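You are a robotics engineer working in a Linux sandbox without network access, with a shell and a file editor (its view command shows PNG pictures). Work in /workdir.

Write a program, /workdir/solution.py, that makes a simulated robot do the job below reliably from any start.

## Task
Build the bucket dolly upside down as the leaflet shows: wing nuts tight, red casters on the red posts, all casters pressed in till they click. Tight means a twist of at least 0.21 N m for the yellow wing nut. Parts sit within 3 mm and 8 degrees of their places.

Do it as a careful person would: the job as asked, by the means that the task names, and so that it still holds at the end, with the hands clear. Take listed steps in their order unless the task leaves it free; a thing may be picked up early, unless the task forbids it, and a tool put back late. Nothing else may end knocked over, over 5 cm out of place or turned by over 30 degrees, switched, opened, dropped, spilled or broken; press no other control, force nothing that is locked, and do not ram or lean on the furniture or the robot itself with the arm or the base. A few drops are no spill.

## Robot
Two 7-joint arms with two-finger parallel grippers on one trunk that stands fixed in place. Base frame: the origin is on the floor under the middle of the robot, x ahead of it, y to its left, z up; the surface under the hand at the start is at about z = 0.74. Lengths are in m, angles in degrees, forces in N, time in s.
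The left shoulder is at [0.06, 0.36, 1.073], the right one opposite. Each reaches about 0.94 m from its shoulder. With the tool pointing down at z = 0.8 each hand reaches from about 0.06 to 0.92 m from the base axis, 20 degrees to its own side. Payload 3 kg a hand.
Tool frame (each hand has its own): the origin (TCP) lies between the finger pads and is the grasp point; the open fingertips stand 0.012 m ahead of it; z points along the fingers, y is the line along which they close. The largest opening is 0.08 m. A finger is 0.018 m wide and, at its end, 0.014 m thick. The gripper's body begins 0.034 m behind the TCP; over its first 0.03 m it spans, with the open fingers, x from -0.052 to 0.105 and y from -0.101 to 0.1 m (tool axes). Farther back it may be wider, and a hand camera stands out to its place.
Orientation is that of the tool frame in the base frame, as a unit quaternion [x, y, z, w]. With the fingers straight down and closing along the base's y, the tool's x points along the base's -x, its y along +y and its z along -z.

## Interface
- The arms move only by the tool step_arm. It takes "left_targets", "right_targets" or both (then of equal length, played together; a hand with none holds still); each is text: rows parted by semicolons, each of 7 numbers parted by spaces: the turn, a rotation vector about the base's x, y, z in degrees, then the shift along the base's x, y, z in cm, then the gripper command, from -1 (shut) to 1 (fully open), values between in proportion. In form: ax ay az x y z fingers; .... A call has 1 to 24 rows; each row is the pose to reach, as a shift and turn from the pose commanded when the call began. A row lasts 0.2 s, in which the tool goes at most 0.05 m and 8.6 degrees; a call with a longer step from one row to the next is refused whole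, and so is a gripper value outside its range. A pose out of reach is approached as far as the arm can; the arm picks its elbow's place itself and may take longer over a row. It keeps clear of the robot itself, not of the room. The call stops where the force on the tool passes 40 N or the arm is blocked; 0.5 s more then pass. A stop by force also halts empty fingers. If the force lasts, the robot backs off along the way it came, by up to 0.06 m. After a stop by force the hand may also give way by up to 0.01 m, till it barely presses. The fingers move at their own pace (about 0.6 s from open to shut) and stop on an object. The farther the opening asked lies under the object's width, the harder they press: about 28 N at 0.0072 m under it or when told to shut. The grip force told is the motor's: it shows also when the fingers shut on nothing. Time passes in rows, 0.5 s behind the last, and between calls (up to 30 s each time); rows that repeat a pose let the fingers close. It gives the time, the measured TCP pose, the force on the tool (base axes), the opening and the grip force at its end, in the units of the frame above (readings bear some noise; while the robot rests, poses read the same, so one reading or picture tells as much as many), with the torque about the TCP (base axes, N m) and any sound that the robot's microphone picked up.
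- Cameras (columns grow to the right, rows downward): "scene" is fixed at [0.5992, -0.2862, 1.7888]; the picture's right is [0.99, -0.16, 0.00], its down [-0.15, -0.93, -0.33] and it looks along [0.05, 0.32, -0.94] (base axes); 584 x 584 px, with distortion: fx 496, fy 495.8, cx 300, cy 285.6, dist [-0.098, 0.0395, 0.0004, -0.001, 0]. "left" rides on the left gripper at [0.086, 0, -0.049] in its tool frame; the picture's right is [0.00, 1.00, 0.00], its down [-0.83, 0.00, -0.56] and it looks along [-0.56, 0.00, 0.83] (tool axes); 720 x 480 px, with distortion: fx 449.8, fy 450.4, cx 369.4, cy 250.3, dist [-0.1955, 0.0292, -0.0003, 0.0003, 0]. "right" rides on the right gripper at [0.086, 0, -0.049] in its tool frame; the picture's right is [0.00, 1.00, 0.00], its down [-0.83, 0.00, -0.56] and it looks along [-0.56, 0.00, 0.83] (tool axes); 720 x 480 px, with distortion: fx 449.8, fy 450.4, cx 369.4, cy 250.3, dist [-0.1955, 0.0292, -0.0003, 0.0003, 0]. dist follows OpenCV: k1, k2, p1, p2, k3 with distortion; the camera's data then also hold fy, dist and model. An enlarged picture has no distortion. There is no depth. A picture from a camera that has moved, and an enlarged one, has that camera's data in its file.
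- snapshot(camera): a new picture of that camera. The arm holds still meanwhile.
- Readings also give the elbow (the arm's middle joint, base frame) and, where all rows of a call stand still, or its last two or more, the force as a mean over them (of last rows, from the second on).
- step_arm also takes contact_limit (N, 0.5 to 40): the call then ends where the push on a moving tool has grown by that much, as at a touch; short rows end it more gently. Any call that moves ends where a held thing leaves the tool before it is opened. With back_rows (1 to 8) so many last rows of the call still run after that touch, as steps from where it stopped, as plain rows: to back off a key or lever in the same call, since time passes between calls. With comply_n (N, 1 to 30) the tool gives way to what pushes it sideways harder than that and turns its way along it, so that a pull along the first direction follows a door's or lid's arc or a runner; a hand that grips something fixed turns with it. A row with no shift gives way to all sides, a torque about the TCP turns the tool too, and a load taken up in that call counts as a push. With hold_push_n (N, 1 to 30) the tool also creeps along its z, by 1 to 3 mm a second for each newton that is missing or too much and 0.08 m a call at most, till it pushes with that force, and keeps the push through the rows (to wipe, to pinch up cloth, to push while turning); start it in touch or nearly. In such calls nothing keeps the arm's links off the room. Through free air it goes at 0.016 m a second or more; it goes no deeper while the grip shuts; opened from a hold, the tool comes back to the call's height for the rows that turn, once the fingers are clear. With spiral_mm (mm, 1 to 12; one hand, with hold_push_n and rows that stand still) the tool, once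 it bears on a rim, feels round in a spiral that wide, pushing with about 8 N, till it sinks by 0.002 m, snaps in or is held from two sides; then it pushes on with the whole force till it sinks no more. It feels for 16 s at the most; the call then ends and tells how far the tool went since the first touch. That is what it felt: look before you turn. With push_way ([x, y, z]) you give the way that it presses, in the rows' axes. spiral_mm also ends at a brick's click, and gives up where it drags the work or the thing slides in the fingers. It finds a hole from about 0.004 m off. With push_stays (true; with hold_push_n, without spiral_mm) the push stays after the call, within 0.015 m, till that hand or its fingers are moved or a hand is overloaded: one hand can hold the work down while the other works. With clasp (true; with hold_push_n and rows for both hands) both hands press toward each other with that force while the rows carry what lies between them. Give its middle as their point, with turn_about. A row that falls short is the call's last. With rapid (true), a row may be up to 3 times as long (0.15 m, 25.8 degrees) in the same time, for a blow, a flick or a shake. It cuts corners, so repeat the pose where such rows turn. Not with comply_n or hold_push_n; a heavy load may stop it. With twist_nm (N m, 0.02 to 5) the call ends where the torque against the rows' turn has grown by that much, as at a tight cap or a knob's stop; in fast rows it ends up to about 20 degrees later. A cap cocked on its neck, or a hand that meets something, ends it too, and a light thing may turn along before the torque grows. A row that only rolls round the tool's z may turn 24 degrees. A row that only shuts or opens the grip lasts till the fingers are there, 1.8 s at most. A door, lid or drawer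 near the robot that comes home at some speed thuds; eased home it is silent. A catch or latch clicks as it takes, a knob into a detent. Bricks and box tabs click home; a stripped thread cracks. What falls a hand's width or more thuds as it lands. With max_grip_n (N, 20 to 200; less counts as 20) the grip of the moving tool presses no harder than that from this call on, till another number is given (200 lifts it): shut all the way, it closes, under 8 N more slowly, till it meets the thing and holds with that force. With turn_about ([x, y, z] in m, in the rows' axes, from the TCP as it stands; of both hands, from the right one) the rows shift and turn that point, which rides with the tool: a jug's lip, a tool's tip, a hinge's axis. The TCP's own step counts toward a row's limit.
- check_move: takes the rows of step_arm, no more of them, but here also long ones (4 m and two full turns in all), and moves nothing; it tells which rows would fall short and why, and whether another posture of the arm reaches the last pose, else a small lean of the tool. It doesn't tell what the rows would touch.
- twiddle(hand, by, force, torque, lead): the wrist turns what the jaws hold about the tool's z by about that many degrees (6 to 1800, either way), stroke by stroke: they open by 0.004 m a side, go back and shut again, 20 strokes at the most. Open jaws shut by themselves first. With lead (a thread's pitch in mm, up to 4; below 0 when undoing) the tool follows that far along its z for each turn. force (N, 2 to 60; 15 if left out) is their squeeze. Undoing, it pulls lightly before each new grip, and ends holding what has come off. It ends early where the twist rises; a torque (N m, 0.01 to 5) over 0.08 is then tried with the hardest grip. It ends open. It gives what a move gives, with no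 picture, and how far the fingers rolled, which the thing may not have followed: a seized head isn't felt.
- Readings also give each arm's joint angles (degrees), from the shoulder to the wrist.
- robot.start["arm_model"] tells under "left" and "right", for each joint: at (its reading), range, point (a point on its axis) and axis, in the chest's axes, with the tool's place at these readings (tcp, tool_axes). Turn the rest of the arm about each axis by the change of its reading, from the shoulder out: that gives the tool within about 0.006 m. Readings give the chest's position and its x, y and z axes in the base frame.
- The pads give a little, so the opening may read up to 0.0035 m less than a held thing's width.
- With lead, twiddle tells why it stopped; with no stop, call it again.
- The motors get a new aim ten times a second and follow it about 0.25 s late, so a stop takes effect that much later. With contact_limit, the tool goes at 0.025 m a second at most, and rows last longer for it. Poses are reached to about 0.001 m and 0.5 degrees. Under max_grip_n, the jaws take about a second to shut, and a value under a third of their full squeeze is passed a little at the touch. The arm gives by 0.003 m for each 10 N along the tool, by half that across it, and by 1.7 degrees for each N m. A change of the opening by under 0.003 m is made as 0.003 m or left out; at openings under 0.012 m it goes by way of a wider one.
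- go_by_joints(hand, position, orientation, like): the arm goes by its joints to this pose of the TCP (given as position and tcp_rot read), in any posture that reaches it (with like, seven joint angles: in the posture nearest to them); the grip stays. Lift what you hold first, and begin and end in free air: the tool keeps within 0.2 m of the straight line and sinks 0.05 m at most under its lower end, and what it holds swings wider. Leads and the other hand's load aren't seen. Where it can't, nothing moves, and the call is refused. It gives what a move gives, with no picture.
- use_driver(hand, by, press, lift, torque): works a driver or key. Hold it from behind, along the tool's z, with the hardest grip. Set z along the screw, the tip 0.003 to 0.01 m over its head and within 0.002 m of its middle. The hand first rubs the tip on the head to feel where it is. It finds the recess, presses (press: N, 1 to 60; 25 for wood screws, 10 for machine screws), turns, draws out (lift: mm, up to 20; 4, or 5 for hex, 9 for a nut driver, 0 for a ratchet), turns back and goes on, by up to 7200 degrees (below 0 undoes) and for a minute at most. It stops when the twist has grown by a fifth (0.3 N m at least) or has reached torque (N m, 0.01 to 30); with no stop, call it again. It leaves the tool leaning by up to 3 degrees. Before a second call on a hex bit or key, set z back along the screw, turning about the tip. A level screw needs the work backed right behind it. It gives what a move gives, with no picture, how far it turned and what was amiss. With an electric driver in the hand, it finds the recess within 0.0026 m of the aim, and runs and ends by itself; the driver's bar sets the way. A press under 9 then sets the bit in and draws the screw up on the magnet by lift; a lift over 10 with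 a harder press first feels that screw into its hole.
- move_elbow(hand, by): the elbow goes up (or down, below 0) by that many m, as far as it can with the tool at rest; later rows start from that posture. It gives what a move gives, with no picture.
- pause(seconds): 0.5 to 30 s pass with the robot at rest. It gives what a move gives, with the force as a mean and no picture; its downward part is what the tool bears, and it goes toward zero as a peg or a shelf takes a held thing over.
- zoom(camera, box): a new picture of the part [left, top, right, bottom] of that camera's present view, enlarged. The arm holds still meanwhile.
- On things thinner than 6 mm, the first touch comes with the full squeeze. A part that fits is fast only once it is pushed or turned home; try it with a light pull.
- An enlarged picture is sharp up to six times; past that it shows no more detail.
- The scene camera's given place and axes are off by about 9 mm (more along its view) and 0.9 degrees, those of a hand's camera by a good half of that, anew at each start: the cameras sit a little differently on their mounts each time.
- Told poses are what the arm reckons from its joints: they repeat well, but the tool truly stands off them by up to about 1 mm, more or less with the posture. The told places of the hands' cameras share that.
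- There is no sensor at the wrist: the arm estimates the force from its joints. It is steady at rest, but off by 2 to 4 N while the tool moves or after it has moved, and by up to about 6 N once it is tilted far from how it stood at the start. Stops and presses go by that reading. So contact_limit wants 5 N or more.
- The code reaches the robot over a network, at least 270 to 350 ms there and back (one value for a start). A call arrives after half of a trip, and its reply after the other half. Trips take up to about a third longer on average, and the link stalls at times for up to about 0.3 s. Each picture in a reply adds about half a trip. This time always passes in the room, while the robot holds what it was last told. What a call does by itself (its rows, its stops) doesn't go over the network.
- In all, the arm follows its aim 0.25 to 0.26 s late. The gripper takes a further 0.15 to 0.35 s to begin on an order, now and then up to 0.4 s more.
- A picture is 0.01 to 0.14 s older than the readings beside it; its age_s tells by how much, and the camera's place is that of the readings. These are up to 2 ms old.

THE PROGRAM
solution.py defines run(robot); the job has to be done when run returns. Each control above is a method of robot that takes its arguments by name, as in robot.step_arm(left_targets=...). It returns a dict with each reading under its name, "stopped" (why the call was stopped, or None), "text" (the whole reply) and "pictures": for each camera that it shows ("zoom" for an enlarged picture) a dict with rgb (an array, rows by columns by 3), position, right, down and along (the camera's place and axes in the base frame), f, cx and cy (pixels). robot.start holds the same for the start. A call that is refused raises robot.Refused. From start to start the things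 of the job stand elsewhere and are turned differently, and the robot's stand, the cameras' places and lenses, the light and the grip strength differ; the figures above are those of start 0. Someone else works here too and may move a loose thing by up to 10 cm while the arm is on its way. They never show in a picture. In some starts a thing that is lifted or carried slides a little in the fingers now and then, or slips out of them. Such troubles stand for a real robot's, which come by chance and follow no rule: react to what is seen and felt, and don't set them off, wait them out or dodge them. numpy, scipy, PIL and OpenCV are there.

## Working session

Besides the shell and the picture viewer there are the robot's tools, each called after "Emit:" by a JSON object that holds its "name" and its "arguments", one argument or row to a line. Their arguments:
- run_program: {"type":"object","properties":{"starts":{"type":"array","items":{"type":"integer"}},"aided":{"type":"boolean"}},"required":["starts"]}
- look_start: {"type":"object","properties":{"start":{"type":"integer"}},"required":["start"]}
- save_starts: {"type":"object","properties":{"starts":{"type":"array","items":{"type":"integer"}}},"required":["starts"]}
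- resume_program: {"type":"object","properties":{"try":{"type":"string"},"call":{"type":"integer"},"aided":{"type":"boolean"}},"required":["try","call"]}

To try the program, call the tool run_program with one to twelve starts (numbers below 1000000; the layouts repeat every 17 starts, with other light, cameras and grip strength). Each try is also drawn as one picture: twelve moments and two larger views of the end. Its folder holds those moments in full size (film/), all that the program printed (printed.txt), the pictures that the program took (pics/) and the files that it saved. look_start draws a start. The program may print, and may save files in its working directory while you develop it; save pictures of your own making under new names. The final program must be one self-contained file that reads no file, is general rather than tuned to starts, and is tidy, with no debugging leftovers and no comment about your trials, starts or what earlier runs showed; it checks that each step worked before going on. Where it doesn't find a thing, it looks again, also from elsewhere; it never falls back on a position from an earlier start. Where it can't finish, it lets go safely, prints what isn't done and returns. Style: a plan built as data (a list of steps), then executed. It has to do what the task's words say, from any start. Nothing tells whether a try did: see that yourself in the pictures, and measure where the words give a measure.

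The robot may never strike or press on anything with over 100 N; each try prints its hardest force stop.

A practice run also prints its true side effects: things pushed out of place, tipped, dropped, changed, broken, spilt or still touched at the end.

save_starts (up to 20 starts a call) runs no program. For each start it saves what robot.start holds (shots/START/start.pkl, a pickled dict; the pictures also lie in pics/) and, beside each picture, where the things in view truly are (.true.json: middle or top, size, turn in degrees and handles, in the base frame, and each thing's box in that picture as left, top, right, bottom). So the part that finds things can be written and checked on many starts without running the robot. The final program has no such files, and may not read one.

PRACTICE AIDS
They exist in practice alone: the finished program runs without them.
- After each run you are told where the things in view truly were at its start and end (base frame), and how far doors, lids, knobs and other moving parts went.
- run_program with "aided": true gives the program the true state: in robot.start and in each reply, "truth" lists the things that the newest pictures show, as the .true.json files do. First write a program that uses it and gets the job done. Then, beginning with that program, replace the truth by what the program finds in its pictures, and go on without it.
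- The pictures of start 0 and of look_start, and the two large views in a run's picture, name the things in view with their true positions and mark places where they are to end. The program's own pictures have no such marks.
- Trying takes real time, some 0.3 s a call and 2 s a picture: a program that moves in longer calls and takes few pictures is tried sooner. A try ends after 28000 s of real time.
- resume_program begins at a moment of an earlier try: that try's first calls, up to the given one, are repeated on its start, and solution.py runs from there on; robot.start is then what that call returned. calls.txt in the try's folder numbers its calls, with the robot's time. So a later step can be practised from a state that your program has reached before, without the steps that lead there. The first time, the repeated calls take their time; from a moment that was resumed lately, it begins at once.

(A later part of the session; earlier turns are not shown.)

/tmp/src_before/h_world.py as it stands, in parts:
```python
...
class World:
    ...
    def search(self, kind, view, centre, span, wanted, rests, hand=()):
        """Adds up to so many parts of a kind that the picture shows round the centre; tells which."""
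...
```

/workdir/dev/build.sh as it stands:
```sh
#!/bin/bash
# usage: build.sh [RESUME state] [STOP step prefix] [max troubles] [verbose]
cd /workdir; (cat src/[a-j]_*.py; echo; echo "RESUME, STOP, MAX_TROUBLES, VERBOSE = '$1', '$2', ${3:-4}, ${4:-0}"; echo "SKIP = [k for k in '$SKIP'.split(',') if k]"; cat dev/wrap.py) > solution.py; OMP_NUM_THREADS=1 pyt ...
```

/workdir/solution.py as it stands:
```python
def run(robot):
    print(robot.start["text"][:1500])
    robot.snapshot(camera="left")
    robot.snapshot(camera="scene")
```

Emit:
{"name": "resume_program", "arguments": {
  "try": "runs/036_start245",
  "call": 54
}}

```text
start 245: the program ran to its end; ended at 169 s after 2 calls; force stops 0; side effects: small dolly is still touched; picture: runs/037_start245/film.png
truly, at the start (base frame, m): dolly base middle [0.775, -0.044, 0.773], turned 90.0 degrees; three-armed brace middle [0.86, 0.22, 0.755], turned -90.0 degrees; white caster socket middle [0.622, 0.336, 0.756], turned 159.0 degrees; white caster socket middle [0.65, 0.22, 0.76], turned -90.0 degrees; white caster socket middle [0.65, 0.17, 0.76], turned -90.0 degrees; white caster socket middle [0.7, 0.27, 0.76], turned -90.0 degrees; white caster socket middle [0.864, 0.327, 0.756], turned 179.0 degrees; yellow wing nut middle [0.763, 0.333, 0.749], turned -133.0 degrees; yellow wing nut middle [0.687, 0.336, 0.749], turned 60.0 degrees; yellow wing nut middle [0.755, 0.17, 0.753], turned 0.0 degrees; grey caster middle [0.654, -0.295, 0.791], turned -87.0 degrees; red caster middle [0.733, -0.378, 0.756], turned -147.0 degrees; grey caster middle [0.701, -0.275, 0.776], turned -42.0 degrees; grey caster middle [0.869, -0.271, 0.76], turned -164.0 degrees; red caster middle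 [0.93, -0.35, 0.768], turned 1.0 degrees; grey socket tray middle [0.78, 0.22, 0.748], turned -90.0 degrees
truly, at the end (base frame, m): dolly base middle [0.68, -0.015, 0.773], turned 90.0 degrees; three-armed brace middle [0.86, 0.22, 0.755], turned -90.0 degrees; white caster socket middle [0.622, 0.336, 0.756], turned 159.0 degrees; white caster socket middle [0.65, 0.22, 0.76], turned -90.0 degrees; white caster socket middle [0.65, 0.17, 0.76], turned -90.0 degrees; white caster socket middle [0.7, 0.27, 0.76], turned -90.0 degrees; white caster socket middle [0.864, 0.327, 0.756], turned 179.0 degrees; yellow wing nut middle [0.763, 0.333, 0.749], turned -133.0 degrees; yellow wing nut middle [0.687, 0.336, 0.749], turned 60.0 degrees; yellow wing nut middle [0.755, 0.17, 0.753], turned 0.0 degrees; grey caster middle [0.654, -0.295, 0.791], turned -87.0 degrees; red caster middle [0.733, -0.378, 0.756], turned -147.0 degrees; grey caster middle [0.701, -0.275, 0.776], turned -42.0 degrees; grey caster middle [0.869, -0.271, 0.76], turned -164.0 degrees; red caster middle [0.611, -0.469, 0.756], turned -60.0 degrees; grey socket tray middle [0.78, 0.22, 0.748], turned -90.0 degrees
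time_s: 167.3
left_position: [0.5574, -0.0148, 0.8004]
left_tcp_rot: [-0.379, 0.925, 0.0, 0.0]
left_ft_force: [-0.7, -1.4, -0.2]
left_ft_torque: [-0.25, -0.39, -0.15]
left_width: 0.0328
left_gripper_force: 31.2
left_joint angles: [38.8, 36.0, -1.8, 110.2, 1.9, 33.9, 80.3]
left_elbow: [0.258, 0.204, 1.28]
right_position: [0.3007, -0.65, 1.0802]
right_tcp_rot: [0.422, 0.907, 0.001, 0.0]
right_ft_force: [0.8, 0.1, -0.6]
right_ft_torque: [0.16, 0.1, 0.06]
right_width: 0.0191
right_gripper_force: 0.1
right_joint angles: [-25.4, -33.3, -22.7, 147.2, -13.5, 64.8, 11.1]
right_elbow: [-0.0531, -0.3411, 1.379]
left joints allow a turn about the tool's z of: [330.0, -70.0]
chest position: [-0.0, -0.0002, 1.0729]
chest axes: [[1.0, 0.0, 0.0], [0.0, 1.0, 0.0], [0.0, 0.0, 1.0]]
```

Emit:
{"name": "resume_program", "arguments": {
  "try": "runs/036_start245",
  "call": 55
}}

```text
start 245: the program ran to its end; ended at 170 s after 2 calls; force stops 0; side effects: none; picture: runs/038_start245/film.png
truly, at the start (base frame, m): dolly base middle [0.775, -0.044, 0.773], turned 90.0 degrees; three-armed brace middle [0.86, 0.22, 0.755], turned -90.0 degrees; white caster socket middle [0.622, 0.336, 0.756], turned 159.0 degrees; white caster socket middle [0.65, 0.22, 0.76], turned -90.0 degrees; white caster socket middle [0.65, 0.17, 0.76], turned -90.0 degrees; white caster socket middle [0.7, 0.27, 0.76], turned -90.0 degrees; white caster socket middle [0.864, 0.327, 0.756], turned 179.0 degrees; yellow wing nut middle [0.763, 0.333, 0.749], turned -133.0 degrees; yellow wing nut middle [0.687, 0.336, 0.749], turned 60.0 degrees; yellow wing nut middle [0.755, 0.17, 0.753], turned 0.0 degrees; grey caster middle [0.654, -0.295, 0.791], turned -87.0 degrees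; red caster middle [0.733, -0.378, 0.756], turned -147.0 degrees; grey caster middle [0.701, -0.275, 0.776], turned -42.0 degrees; grey caster middle [0.869, -0.271, 0.76], turned -164.0 degrees; red caster middle [0.93, -0.35, 0.768], turned 1.0 degrees; grey socket tray middle [0.78, 0.22, 0.748], turned -90.0 degrees
truly, at the end (base frame, m): dolly base middle [0.68, -0.015, 0.773], turned 90.0 degrees; three-armed brace middle [0.86, 0.22, 0.755], turned -90.0 degrees; white caster socket middle [0.622, 0.336, 0.756], turned 159.0 degrees; white caster socket middle [0.65, 0.22, 0.76], turned -90.0 degrees; white caster socket middle [0.65, 0.17, 0.76], turned -90.0 degrees; white caster socket middle [0.7, 0.27, 0.76], turned -90.0 degrees; white caster socket middle [0.864, 0.327, 0.756], turned 179.0 degrees; yellow wing nut middle [0.763, 0.333, 0.749], turned -133.0 degrees; yellow wing nut middle [0.687, 0.336, 0.749], turned 60.0 degrees; yellow wing nut middle [0.755, 0.17, 0.753], turned 0.0 degrees; grey caster middle [0.654, -0.295, 0.791], turned -87.0 degrees; red caster middle [0.733, -0.378, 0.756], turned -147.0 degrees; grey caster middle [0.701, -0.275, 0.776], turned -42.0 degrees; grey caster middle [0.869, -0.271, 0.76], turned -164.0 degrees; red caster middle [0.611, -0.469, 0.756], turned -60.0 degrees; grey socket tray middle [0.78, 0.22, 0.748], turned -90.0 degrees
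time_s: 169.1
left_position: [0.5573, -0.0149, 0.8004]
left_tcp_rot: [-0.38, 0.925, 0.0, 0.0]
left_ft_force: [0.2, -1.7, -0.3]
left_mean force: [0.06, -1.77, -0.27]
left_ft_torque: [0.13, 0.0, 0.06]
left_width: 0.0417
left_gripper_force: 0.0
left_joint angles: [38.8, 36.0, -1.8, 110.2, 1.9, 33.9, 80.4]
left_elbow: [0.258, 0.2042, 1.28]
right_position: [0.3007, -0.6503, 1.0802]
right_tcp_rot: [0.422, 0.907, 0.0, -0.001]
right_ft_force: [0.7, 0.0, -0.5]
right_mean force: [0.8, -0.01, -0.54]
right_ft_torque: [0.19, 0.11, 0.07]
right_width: 0.0191
right_gripper_force: 0.1
right_joint angles: [-25.4, -33.3, -22.7, 147.2, -13.5, 64.8, 11.1]
right_elbow: [-0.0531, -0.341, 1.3789]
left joints allow a turn about the tool's z of: [330.0, -70.0]
chest position: [-0.0, -0.0002, 1.0729]
chest axes: [[1.0, 0.0, 0.0], [0.0, 1.0, 0.0], [0.0, 0.0, 1.0]]
```

```bash
cd /workdir && ls runs/037_start245/pics runs/037_start245; tail -8 runs/037_start245/calls.txt; grep -n "def base_shift" -A42 src/i_plan.py; grep -n "def choose_handle" -A30 src/i_plan.py
```

```text
runs/037_start245:
calls.txt
film
film.png
pics
printed.txt
solution.py

runs/037_start245/pics:
074_left.json
074_left.png
075_scene.json
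075_scene.png
49 154.2 s step_arm
50 154.6 s snapshot
51 157.9 s step_arm
52 161.1 s step_arm
53 162.5 s step_arm
54 167.3 s step_arm
55 167.7 s snapshot
56 168.2 s snapshot
446:    def base_shift(self):
447-        """How to move the base so that its studs and posts are within easy reach."""
448-        def shortfall(move):
449-            def far(seats):
450-                return np.array([self.remoteness(apply(self.world.base.at, seat.at[:3, 3]) + move) for seat in seats])
451-            return 10 * np.sum((far(NUT_SEATS) - 0.775).clip(0)) + np.sum((far(CASTER_SEATS) - 0.785).clip(0)) + 0.15 * length(move)
452-
453-        best = next(self.clear_moves(sorted(box_points(range(0, -201, -5), range(-60, 61, 10), [0]), key=shortfall)))
454-        return best if shortfall(best) < shortfall(np.zeros(3)) - 0.012 else None
455-
456-    def freeing_shift(self, part):
457-        """How to move the base aside so that a part that lies too close to it can be picked."""
458-        base, home = self.world.base, self.world.base.at
459-        away = heading(base.core - part.core)
460-        moves = [far * toward(away + angle) for far in (0.05, 0.085, 0.12) for angle in sorted(either_way(0, 30, 55, 80), key=abs)]
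461-        for move in list(self.clear_moves(moves)):
462-            base.at = shift(*move) @ home
463-            free = self.can_pick([part])
464-            base.at = home
465-            self.outlooks.clear()
466-            if free:
467-                return move
468-        raise Trouble(f"the {part.kind} lies where no hand gets at it")
368:    def choose_handle(self, move):
369-        """The arm and the grasp on a post with which to draw the base along."""
370-        base = self.world.base
371-        relief = Relief(self.world.heights([base, *(self.world.built.get(seat) for seat in SOCKET_SEATS)]))
372-        tools, width = base.at @ np.array([grasp.at for grasp in POST_GRASPS]), POST_GRASPS[0].width
373-        lever = np.linalg.norm(np.cross(tools[:, :3, 3] - base.core, unit(move))[:, 2:], axis=1)
374-        pushing = (tools[:, :3, 3] - base.core) @ move < 0
375-        picks = []
376-        for arm in self.arms:
377-            costs = 20 * lever + 3 * pushing + np.where(arm.reaches(shift(*move) @ tools, 2), 0, np.inf)
378-            cost, k = self.cheapest(arm, base, relief, tools, width, costs)
379-            picks.append(Pick(cost, arm, base, tools[k], width + 3 * FINGER_SLACK, width))
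380-        return self.feasible(picks, "no post is within reach")
381-
382-    def choose_touch(self, caster):
383-        """The arm and the pose at which its shut fingertips bear on top of a caster's wheel."""
384-        relief, top, picks = Relief(self.world.heights([caster])), apply(caster.at, WHEEL) + 0.025 * Z, []
385-        rotations = [turn(Z, yaw) @ turn(Y, lean) @ DOWN for yaw in ANY_TURN for lean in either_way(0, 8, 16, 24, 32, 40)]
386-        tools = np.array([pose(r, top - r @ (-9 * MM * np.sign(round(r[2, 0], 3)), 0, 12 * MM)) for r in rotations])
387-        for arm in self.arms:
388-            cost, k = self.cheapest(arm, caster, relief, tools, 0.0, 0.0)
389-            picks.append(Pick(cost, arm, caster, tools[k], 0.0))
390-        return self.feasible(picks, "the caster is out of reach")
391-
392-    @staticmethod
393-    def feasible(choices, complaint):
394-        best = min(choices, key=lambda choice: choice.cost)
395-        if best.cost >= DEAD_END:
396-            raise Trouble(complaint)
397-        return best
398-
```

```bash
cd /workdir && cp dev/solution_036.py solution.py && cat dev/wrap.py | head -120; for r in runs/03[35]_start*; do grep -H -n "passed its limit" $r/log.txt | cut -c1-330; done
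```

```text
# ======== dev wrapper
import pickle, time, os, sys, traceback, resource
_T0 = time.time(); _LOG = open("log.txt", "a")
def log(*a):
    _LOG.write(" ".join(str(x) for x in a) + "\n"); _LOG.flush()
def _d(T): return f"{(T[:3,3]*1000).round(1).tolist()} yaw {heading(T[:3,0]):.1f} tilt {tilt(T):.1f}"
def _td(a, T):
    y, l = yaw_and_lean(T); p = a.posture(T)
    return f"{a.name[0]} ({T[0,3]:.3f},{T[1,3]:.3f},{T[2,3]:.3f}) lean {length(l):.0f}@{heading(l):.0f} tw {p.twist:.0f} bend {p.bend:.0f} sl {p.slack*1e3:.0f}"
class _Robot:
    def __init__(s, r, n): s.r, s.n, s.Refused, s.start, s.t, s.truth, s.pic = r, n, r.Refused, dict(r.start), 0, None, 0
    def __getattr__(s, name):
        def call(**k):
            s.n += 1
            try: out = getattr(s.r, name)(**k)
            except s.r.Refused as e: log(f"    #{s.n} {name} REFUSED {e}"); raise
            s.t = out.get("time_s", s.t); s.truth = out.get("truth") or s.truth
            h = next((h for h in ("left", "right") if h + "_targets" in k), k.get("hand"))
            if h:
                o = {a: b for a, b in k.items() if "targets" not in a and a not in("position", "orientation")}
                if o or out.get("stopped") or out.get("heard") or VERBOSE or abs(out[h+'_ft_force'][2]) > 9:
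                    log(f"    #{s.n} {name[:4]} {h[0]} {k.get(h+'_targets','').count(';')+1} {o} {(out.get('stopped') or '')[:110]} {out.get('heard') or ''} p {out[h+'_position']} yaw {yaw_and_lean(pose(Rotation.from_quat(out[h+'_tcp_rot']).as_matrix()))[0]:.1f} F {out[h+'_ft_force']} Tz {out[h+'_ft_torque'][2]} w {out[h+'_width']}" + (f" J {out[h+'_joint angles']}" if name[:4] == "go_b" else ""))
                if "out of reach" in out["text"] or "spiral_mm" in k: log("      TEXT", out["text"][:500].replace("\n", " | "))
            if out.get("pictures"): log(f"    #{s.n} {name} {k}")
            return out
        return call
def _err(job, kind, at):
    T = job.robot.truth
    if not T: return ""
    c = apply(at, SHAPES[kind].middle); T = [t for t in T if t["name"].endswith(kind)]
    if not T: return ""
    t = min(T, key=lambda t: length(t["centre"] - c)); return f"err {((c - t['centre'])*1e3).round(1).tolist()} t{t['tilt']}"
def _hook(cls, name, after):
    f = getattr(cls, name)
    def g(self, *a, **k):
        t = time.process_time(); r = f(self, *a, **k); after(self, a, r, time.process_time() - t); return r
    setattr(cls, name, g)
_pick = lambda s, a, r, t: log(f"  pick {r.thing.kind} c{r.cost:.1f} w{(r.width or 0)*1e3:.0f}/{r.opening*1e3:.0f} {_td(r.arm, r.tool)} part {_d(r.thing.at)} [{t:.0f}s]")
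for _n in ("choose_pick", "choose_handle", "choose_touch"): _hook(Planner, _n, _pick)
_hook(Planner, "choose_place", lambda s, a, r, t: log(f"  place {r.target.seat.name} c{r.cost:.1f} {_td(a[0].arm, r.tool)} t{tilt(r.target.at):.0f} [{t:.0f}s]"))
_hook(Planner, "freeing_shift", lambda s, a, r, t: log("  FREEING", r))
_hook(Planner, "base_shift", lambda s, a, r, t: log("  shift", r))
_hook(Planner, "turning_room", lambda s, a, r, t: log("  room", r[0].name, round(r[1]), round(r[2])))
_hook(Planner, "route", lambda s, a, r, t: r is None and log("  NO ROUTE", _td(a[0], a[0].pose), _td(a[0], a[1])))
_hook(World, "review", lambda s, a, r, t: log("  review", " ".join(f"{k.kind[:8]}:{q:.2f}" for k, q in r.items()), "| base", _d(s.base.at), f"[{t:.0f}s]"))
_hook(World, "seek", lambda s, a, r, t: a[2] and log("  seek", a[0], a[2], [(p.core * 1e3).round().tolist() + [round(tilt(p.at))] for p in r], f"[{t:.0f}s]"))
_hook(World, "look_in_seat", lambda s, a, r, t: a[0] in s.built and log("  found in seat", a[0].name, _d(s.built[a[0]].on_base)))
_hook(World, "pin_base", lambda s, a, r, t: a[0] in CASTER_SEATS and log("  pin", r, _d(s.base.at)))
_hook(World, "sits", lambda s, a, r, t: length((s.base.at @ a[0].at - a[1])[:3, 3]) < 0.03 and log("  sits", a[0].name, r, _d(inverse(s.base.at @ a[0].at) @ a[1])))
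def _insp(s, a, r, t):
    v = a[0].last_view; s.world.block_view(v, r.core, r.shape.radius, s.hand(a[0]))
    log(f"  seen {r.kind} q {likeness(r.shape, r.at, v):.2f} {_d(r.at)} {_err(s, r.kind, r.at)} hand yaw {yaw_and_lean(a[0].pose)[0]:.1f}"); _snap(s, v, [(r.shape, r.at), (s.world.base.shape, s.world.base.at)])
_hook(Job, "inspect", _insp)
_hook(Arm, "look", lambda s, a, r, t: setattr(s, "last_view", r))
_hook(Job, "calibrate", lambda s, a, r, t: log("  mount", six_of(a[0][0].camera.mount).round(4), _d(s.world.base.at), "cast", a[0][0].camera.cast.round(2), s.scene.cast.round(2)))
_hook(Arm, "grip", lambda s, a, r, t: a[0] == 0 and log(f"    shut w {s.width} F {s.force.tolist()}"))
_hook(Job, "grasp", lambda s, a, r, t: log(f"  grasped w {a[0].arm.width} f {a[0].arm.squeeze} joints {a[0].arm.joints.round().tolist()}"))
_sl = Job.settle_load
def _sl2(s, v):
    l = s.load; b = l.within; os.makedirs("held", exist_ok=True); pickle.dump((l.kind, b, l.arm.width), open(f"held/{s.robot.n}.pkl", "wb")); _sl(s, v); at = l.arm.pose @ l.within; d = six_of(l.within @ inverse(b)); v.blockers = l.arm.fingers()
    log(f"  held q {likeness(SHAPES[l.kind], at, v):.2f} turn {np.degrees(d[:3]).round(1).tolist()} shift {((l.within-b)[:3,3]*1e3).round(1).tolist()} {_err(s, l.kind, at)} joints {l.arm.joints.round().tolist()}"); _snap(s, v, [(SHAPES[l.kind], at)])
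Job.settle_load = _sl2
def _snap(job, v, items):
    im = v.rgb[:, :, ::-1].copy(); os.makedirs("ov", exist_ok=True)
    for sh, at in items:
        px = v.pixels(apply(at, sh.points[sh.seen_edges(apply(inverse(at), v.eye))[0]]))
        for p in px[v.inside(px)]: cv2.circle(im, (int(p[0] * 16), int(p[1] * 16)), 8, (0, 255, 0), -1, cv2.LINE_AA, 4)
    cv2.imwrite(f"ov/{job.robot.n:04}.jpg", im)
def _state(job):
    w, name = job.world, lambda x: x.name if isinstance(x, (Seat, Arm, Camera)) else x
    return dict(n=job.robot.n, done=[name(x) for x in job.done], mounts=[c.mount for c in (job.arms[0].camera, job.arms[1].camera, job.scene)],
                casts=[c.cast for c in (job.arms[0].camera, job.arms[1].camera, job.scene)],
                arms=[{k: v for k, v in vars(a).items() if k not in ("robot", "camera", "last_view", "parking", "ready")} for a in job.arms],
                base=w.base and w.base.at, trays=[(t.kind, t.at) for t in w.trays], loose=[(t.kind, t.at) for t in w.loose],
                built=[(s.name, t.on_base) for s, t in w.built.items()], maps=w.ground is not None and (np.packbits(w.table), np.packbits(w.bulky), np.float16(w.ground - TABLE)),
                load=job.load and (job.load.arm.name, job.load.kind, job.load.within, job.load.width))
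def _restore(job, s):
    w = job.world; names = {x.name: x for x in SEATS + job.arms + [job.scene]}
    job.done |= {names.get(x, x) for x in s["done"]}
    for c, m in zip((job.arms[0].camera, job.arms[1].camera, job.scene), s["mounts"]): c.mount = m
    for c, m in zip((job.arms[0].camera, job.arms[1].camera, job.scene), s.get("casts", [])): c.cast = m
    for a, v in zip(job.arms, s["arms"]): vars(a).update(v)
    w.base = Thing("base", s["base"]); w.trays = [Thing(*t) for t in s["trays"]]; w.loose = [Thing(*t) for t in s["loose"]]
    for n, at in s["built"]: w.built[names[n]] = Seated(names[n].kind, w.base.at @ at, w.base)
    w.table, w.bulky = (np.unpackbits(m)[:np.prod(ROOM.size)].reshape(ROOM.size) for m in s["maps"][:2]); w.ground = np.float32(s["maps"][2]) + np.float32(TABLE)
    if s["load"]: job.load = Load(names[s["load"][0]], *s["load"][1:])
_plan, _attempt, _run, _JOB = make_plan, attempt, run, []
def make_plan(job):
    _JOB.append(job)
    if RESUME: _restore(job, RESUME)
    return [s for s in _plan(job) if not any(s.name.startswith(k) for k in SKIP)]
class _Stop(BaseException): pass
def attempt(robot, name, action, *a):
    import gzip
    job = _JOB[0]; os.makedirs("st", exist_ok=True); pickle.dump(_state(job), gzip.open(f"st/{robot.n}.gz", "wb", 1))
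    if (STOP and name.startswith(STOP)) or len(_TROUBLES) > MAX_TROUBLES: raise _Stop
    log(f"== {name} [call {robot.n}, t {robot.t:.0f}, real {time.time()-_T0:.0f}, cpu {time.process_time():.0f}, mb {resource.getrusage(resource.RUSAGE_SELF).ru_maxrss//1024}]")
    def act(*a):
        try: action(*a)
        except (Trouble, robot.Refused) as e: log("  TROUBLE", e); _TROUBLES.append(e); raise
    return _attempt(robot, name, act, *a)
_TROUBLES = []
def run(robot):
    global RESUME
    import gzip
    if RESUME: RESUME = pickle.load(gzip.open("/workdir/runs/" + RESUME))
    r = _Robot(robot, RESUME["n"] if RESUME else 0)
    if RESUME:
        for h in ("left", "right"): r.start.update({f"{h}_{k}": v for k, v in dict(tcp_rot=[0,1,0,0], position=[.6,0,1], width=.08, gripper_force=0, ft_force=[0,0,0]).items()}, **{h + "_joint angles": [0]*7})
    try: _run(r)
    except _Stop: log("stopped")
    except Exception: log(traceback.format_exc()); raise
    log(f"end [call {r.n}, t {r.t:.0f}, real {time.time()-_T0:.0f}, cpu {time.process_time():.0f}]")
runs/033_start209/log.txt:525:    #468 step r 1 {} stopped in row 1 (right hand): the force on the tool passed its limit at 40 N (the readings are from after the snap p [0.683, -0.22, 0.8874] yaw 59.7 F [1.8, 3.7, 1.8] Tz 0.1 w 0.0
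runs/033_start209/log.txt:546:    #488 step r 1 {} stopped in row 1 (right hand): the force on the tool passed its limit at 40 N (the readings are from after the snap p [0.7797, 0.0262, 0.8884] yaw 59.8 F [0.3, 1.8, 3.7] Tz 0.14 w 0.0
runs/033_start222/log.txt:476:    #426 step r 1 {} stopped in row 1 (right hand): the force on the tool passed its limit at 40 N (the readings are from after the snap p [0.5612, 0.0104, 0.8885] yaw 60.3 F [0.9, 1.2, 1.1] Tz -0.12 w 0.0
runs/033_start223/log.txt:517:    #463 step r 1 {} stopped in row 1 (right hand): the force on the tool passed its limit at 40 N (the readings are from after the snap p [0.8387, -0.172, 0.8896] yaw 60.0 F [-0.1, -0.4, 5.6] Tz -0.15 w 0.0098
runs/033_start226/log.txt:590:    #516 step r 1 {} stopped in row 1 (right hand): the force on the tool passed its limit at 40 N (the readings are from after the snap p [0.6258, 0.0285, 0.8893] yaw 60.4 F [-0.4, -1.9, 2.3] Tz 0.03 w 0.01
runs/033_start227/log.txt:525:    #471 step r 1 {} stopped in row 1 (right hand): the force on the tool passed its limit at 40 N (the readings are from after the snap p [0.5517, -0.1777, 0.8877] yaw 59.9 F [2.4, -1.5, 0.7] Tz 0.03 w 0.0101
runs/033_start228/log.txt:577:    #499 step r 1 {} stopped in row 1 (right hand): the force on the tool passed its limit at 40 N (the readings are from after the snap p [0.6498, -0.1466, 0.8884] yaw 74.9 F [0.2, -1.7, 0.4] Tz 0.07 w 0.0
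runs/035_start229/log.txt:252:    #229 step l 4 {'hold_push_n': 19.679999999999996} stopped in row 4 (left hand): the force on the tool passed its limit at 40 N (the readings are from after the   p [0.6763, 0.0588, 0.8042] yaw -26.6 F [-1.1, -2.7, 0.3] Tz -0.02 w 0.0147
runs/035_start229/log.txt:253:  TROUBLE stopped in row 4 (left hand): the force on the tool passed its limit at 40 N (the readings are from after the stop); the commanded pose is now the measured one
runs/035_start229/log.txt:880:    #551 step l 1 {} stopped in row 1 (left hand): the force on the tool passed its limit at 40 N (the readings are from after the  snap p [0.6197, 0.1957, 0.89] yaw -45.0 F [-1.8, -3.1, -0.9] Tz 0.05 w 0.0
runs/035_start231/log.txt:796:    #515 step r 1 {} stopped in row 1 (right hand): the force on the tool passed its limit at 40 N (the readings are from after the snap p [0.7256, -0.2781, 0.8878] yaw 59.9 F [-0.8, 0.3, 1.3] Tz 0.02 w 0.0078
runs/035_start233/log.txt:851:    #531 step r 1 {} stopped in row 1 (right hand): the force on the tool passed its limit at 40 N (the readings are from after the snap p [0.5931, -0.0644, 0.8891] yaw 60.0 F [0.0, 1.0, 0.2] Tz -0.08 w 0.0011
runs/035_start235/log.txt:276:    #257 step r 4 {'hold_push_n': 19.679999999999996} stopped in row 4 (right hand): the force on the tool passed its limit at 40 N (the readings are from after the  p [0.68, -0.1903, 0.8013] yaw 100.9 F [-1.3, -0.6, 1.2] Tz -0.11 w 0.0149
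runs/035_start235/log.txt:277:  TROUBLE stopped in row 4 (right hand): the force on the tool passed its limit at 40 N (the readings are from after the stop); the commanded pose is now the measured one
runs/035_start238/log.txt:449:    #341 step l 3 {'hold_push_n': 8, 'spiral_mm': 4, 'push_way': [0, 0, -1]} stopped in row 3 (left hand): the force on the tool passed its limit at 40 N (the readings are from after the   p [0.5593, 0.0605, 0.8185] yaw -63.5 F [0.8, -0.7, 2.3] Tz 0.13 w 0.0246
runs/035_start238/log.txt:451:  TROUBLE stopped in row 3 (left hand): the force on the tool passed its limit at 40 N (the readings are from after the stop); the commanded pose is now the measured one
runs/035_start238/log.txt:890:    #579 step l 1 {} stopped in row 1 (left hand): the force on the tool passed its limit at 40 N (the readings are from after the  snap p [0.5827, -0.1028, 0.889] yaw 45.2 F [-0.8, 1.3, 2.5] Tz 0.07 w 0.0102
```

```bash
cd /workdir && sed -n 835,853p runs/035_start233/log.txt | cut -c1-260; echo; cat > /tmp/pr.py <<'EOF'
import re,glob
import numpy as np
rows=[]
for f in sorted(glob.glob('runs/03[35]_start*/log.txt')):
    L=open(f).read().split('\n'); inp=False; seq=[]
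    for l in L:
        if l.startswith('=='):
            if inp and seq: rows.append((f[5:17],seq))
            inp='press' in l; seq=[]
        elif inp and ' step ' in l:
            m=re.search(r'p \[([^\]]*)\].*F \[([^\]]*)\].* w ([\d.e-]+)',l)
            seq.append((float(m[1].split(',')[2]),float(m[2].split(',')[2]),'snap' in l,'limit' in l, float(m[3])))
pre=[]
for n,s in rows:
    k=[i for i,x in enumerate(s) if x[2]]
    if k:
        k=k[0]; pre.append((s[k-1][1] if k else 0, s[k][1], s[k][3], k))
pre=np.array(pre,float)
print(len(pre)); 
for stop in (0,1):
    p=pre[pre[:,2]==stop]; print(stop,len(p),'before',np.percentile(p[:,0],[0,10,50,90,100]),'after',np.percentile(p[:,1],[0,10,50,90,100]), 'k', np.percentile(p[:,3],[0,50,100]))
EOF
python /tmp/pr.py
```

```text
    #516 snapshot {'camera': 'right'}
  review base:0.84 socket t:0.72 | base [709.3, -158.8, 739.8] yaw -91.8 tilt 0.0 [1s]
  seen grey caster q 0.83 [755.4, -31.9, 816.2] yaw -91.8 tilt 0.2  hand yaw 59.9
  pick grey caster c0.1 w0/0 r (0.759,-0.039,0.891) lean 8@60 tw 5 bend 51 sl 61 part [755.4, -31.9, 816.2] yaw -91.8 tilt 0.2 [0s]
    #519 step r 6 {}   p [0.7583, -0.0382, 0.8898] yaw 60.0 F [-2.6, -1.3, 13.1] Tz -0.14 w 0.0
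    #520 step r 1 {}   p [0.7586, -0.0381, 0.8897] yaw 60.0 F [-3.8, -2.1, 16.6] Tz -0.12 w 0.0
    #521 step r 1 {}   p [0.7588, -0.0387, 0.8893] yaw 60.0 F [-2.7, -1.8, 18.7] Tz -0.06 w 0.0
    #522 step r 1 {}  snap p [0.7586, -0.0387, 0.8888] yaw 60.0 F [-4.2, -2.8, 19.3] Tz 0.0 w 0.0
== press caster 3 in till it clicks [call 524, t 1170, real 2310, cpu 207, mb 439]
  pick red caster c0.8 w0/0 r (0.593,-0.066,0.890) lean 8@60 tw 7 bend 32 sl 222 part [602.3, -76.3, 816.0] yaw 163.2 tilt 0.1 [0s]
    #526 snapshot {'camera': 'right'}
  review base:0.79 socket t:0.66 | base [709.5, -158.6, 740.0] yaw -92.0 tilt 0.0 [1s]
  seen red caster q 0.87 [603.0, -75.3, 816.2] yaw 162.7 tilt 0.2  hand yaw 59.9
  pick red caster c0.1 w0/0 r (0.594,-0.065,0.890) lean 8@60 tw 7 bend 32 sl 221 part [603.0, -75.3, 816.2] yaw 162.7 tilt 0.2 [0s]
    #529 step r 6 {}   p [0.5937, -0.0655, 0.8896] yaw 60.0 F [-4.4, -0.9, 16.8] Tz -0.17 w 0.0
    #530 step r 1 {}   p [0.5938, -0.0652, 0.8894] yaw 60.0 F [-4.8, -0.1, 18.8] Tz -0.18 w 0.0
    #531 step r 1 {} stopped in row 1 (right hand): the force on the tool passed its limit at 40 N (the readings are from after the snap p [0.5931, -0.0644, 0.8891] yaw 60.0 F [0.0, 1.0, 0.2] Tz -0.08 w 0.0011
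== press caster 4 in till it clicks [call 532, t 1184, real 2338, cpu 209, mb 439]
  pick red caster c0.8 w0/0 r (0.588,-0.227,0.890) lean 8@60 tw -12 bend 29 sl 281 part [597.4, -234.0, 816.0] yaw 178.6 tilt 0.1 [0s]

95
0 84 before [12.   15.63 19.1  21.4  23.9 ] after [15.2  17.93 22.   24.57 29.5 ] k [1. 3. 5.]
1 11 before [17.  18.1 19.  21.5 21.8] after [-0.9  0.2  1.3  3.7  5.6] k [1. 3. 5.]
```

```bash
cd /workdir && dev/build.sh "" "" 40 && df -h /workdir | tail -1 && free -m | head -2
```

```text
built
/dev/vda        252G  7.1G   75G   9% /
               total        used        free      shared  buff/cache   available
Mem:            3984         412        3426          13         397        3572
```

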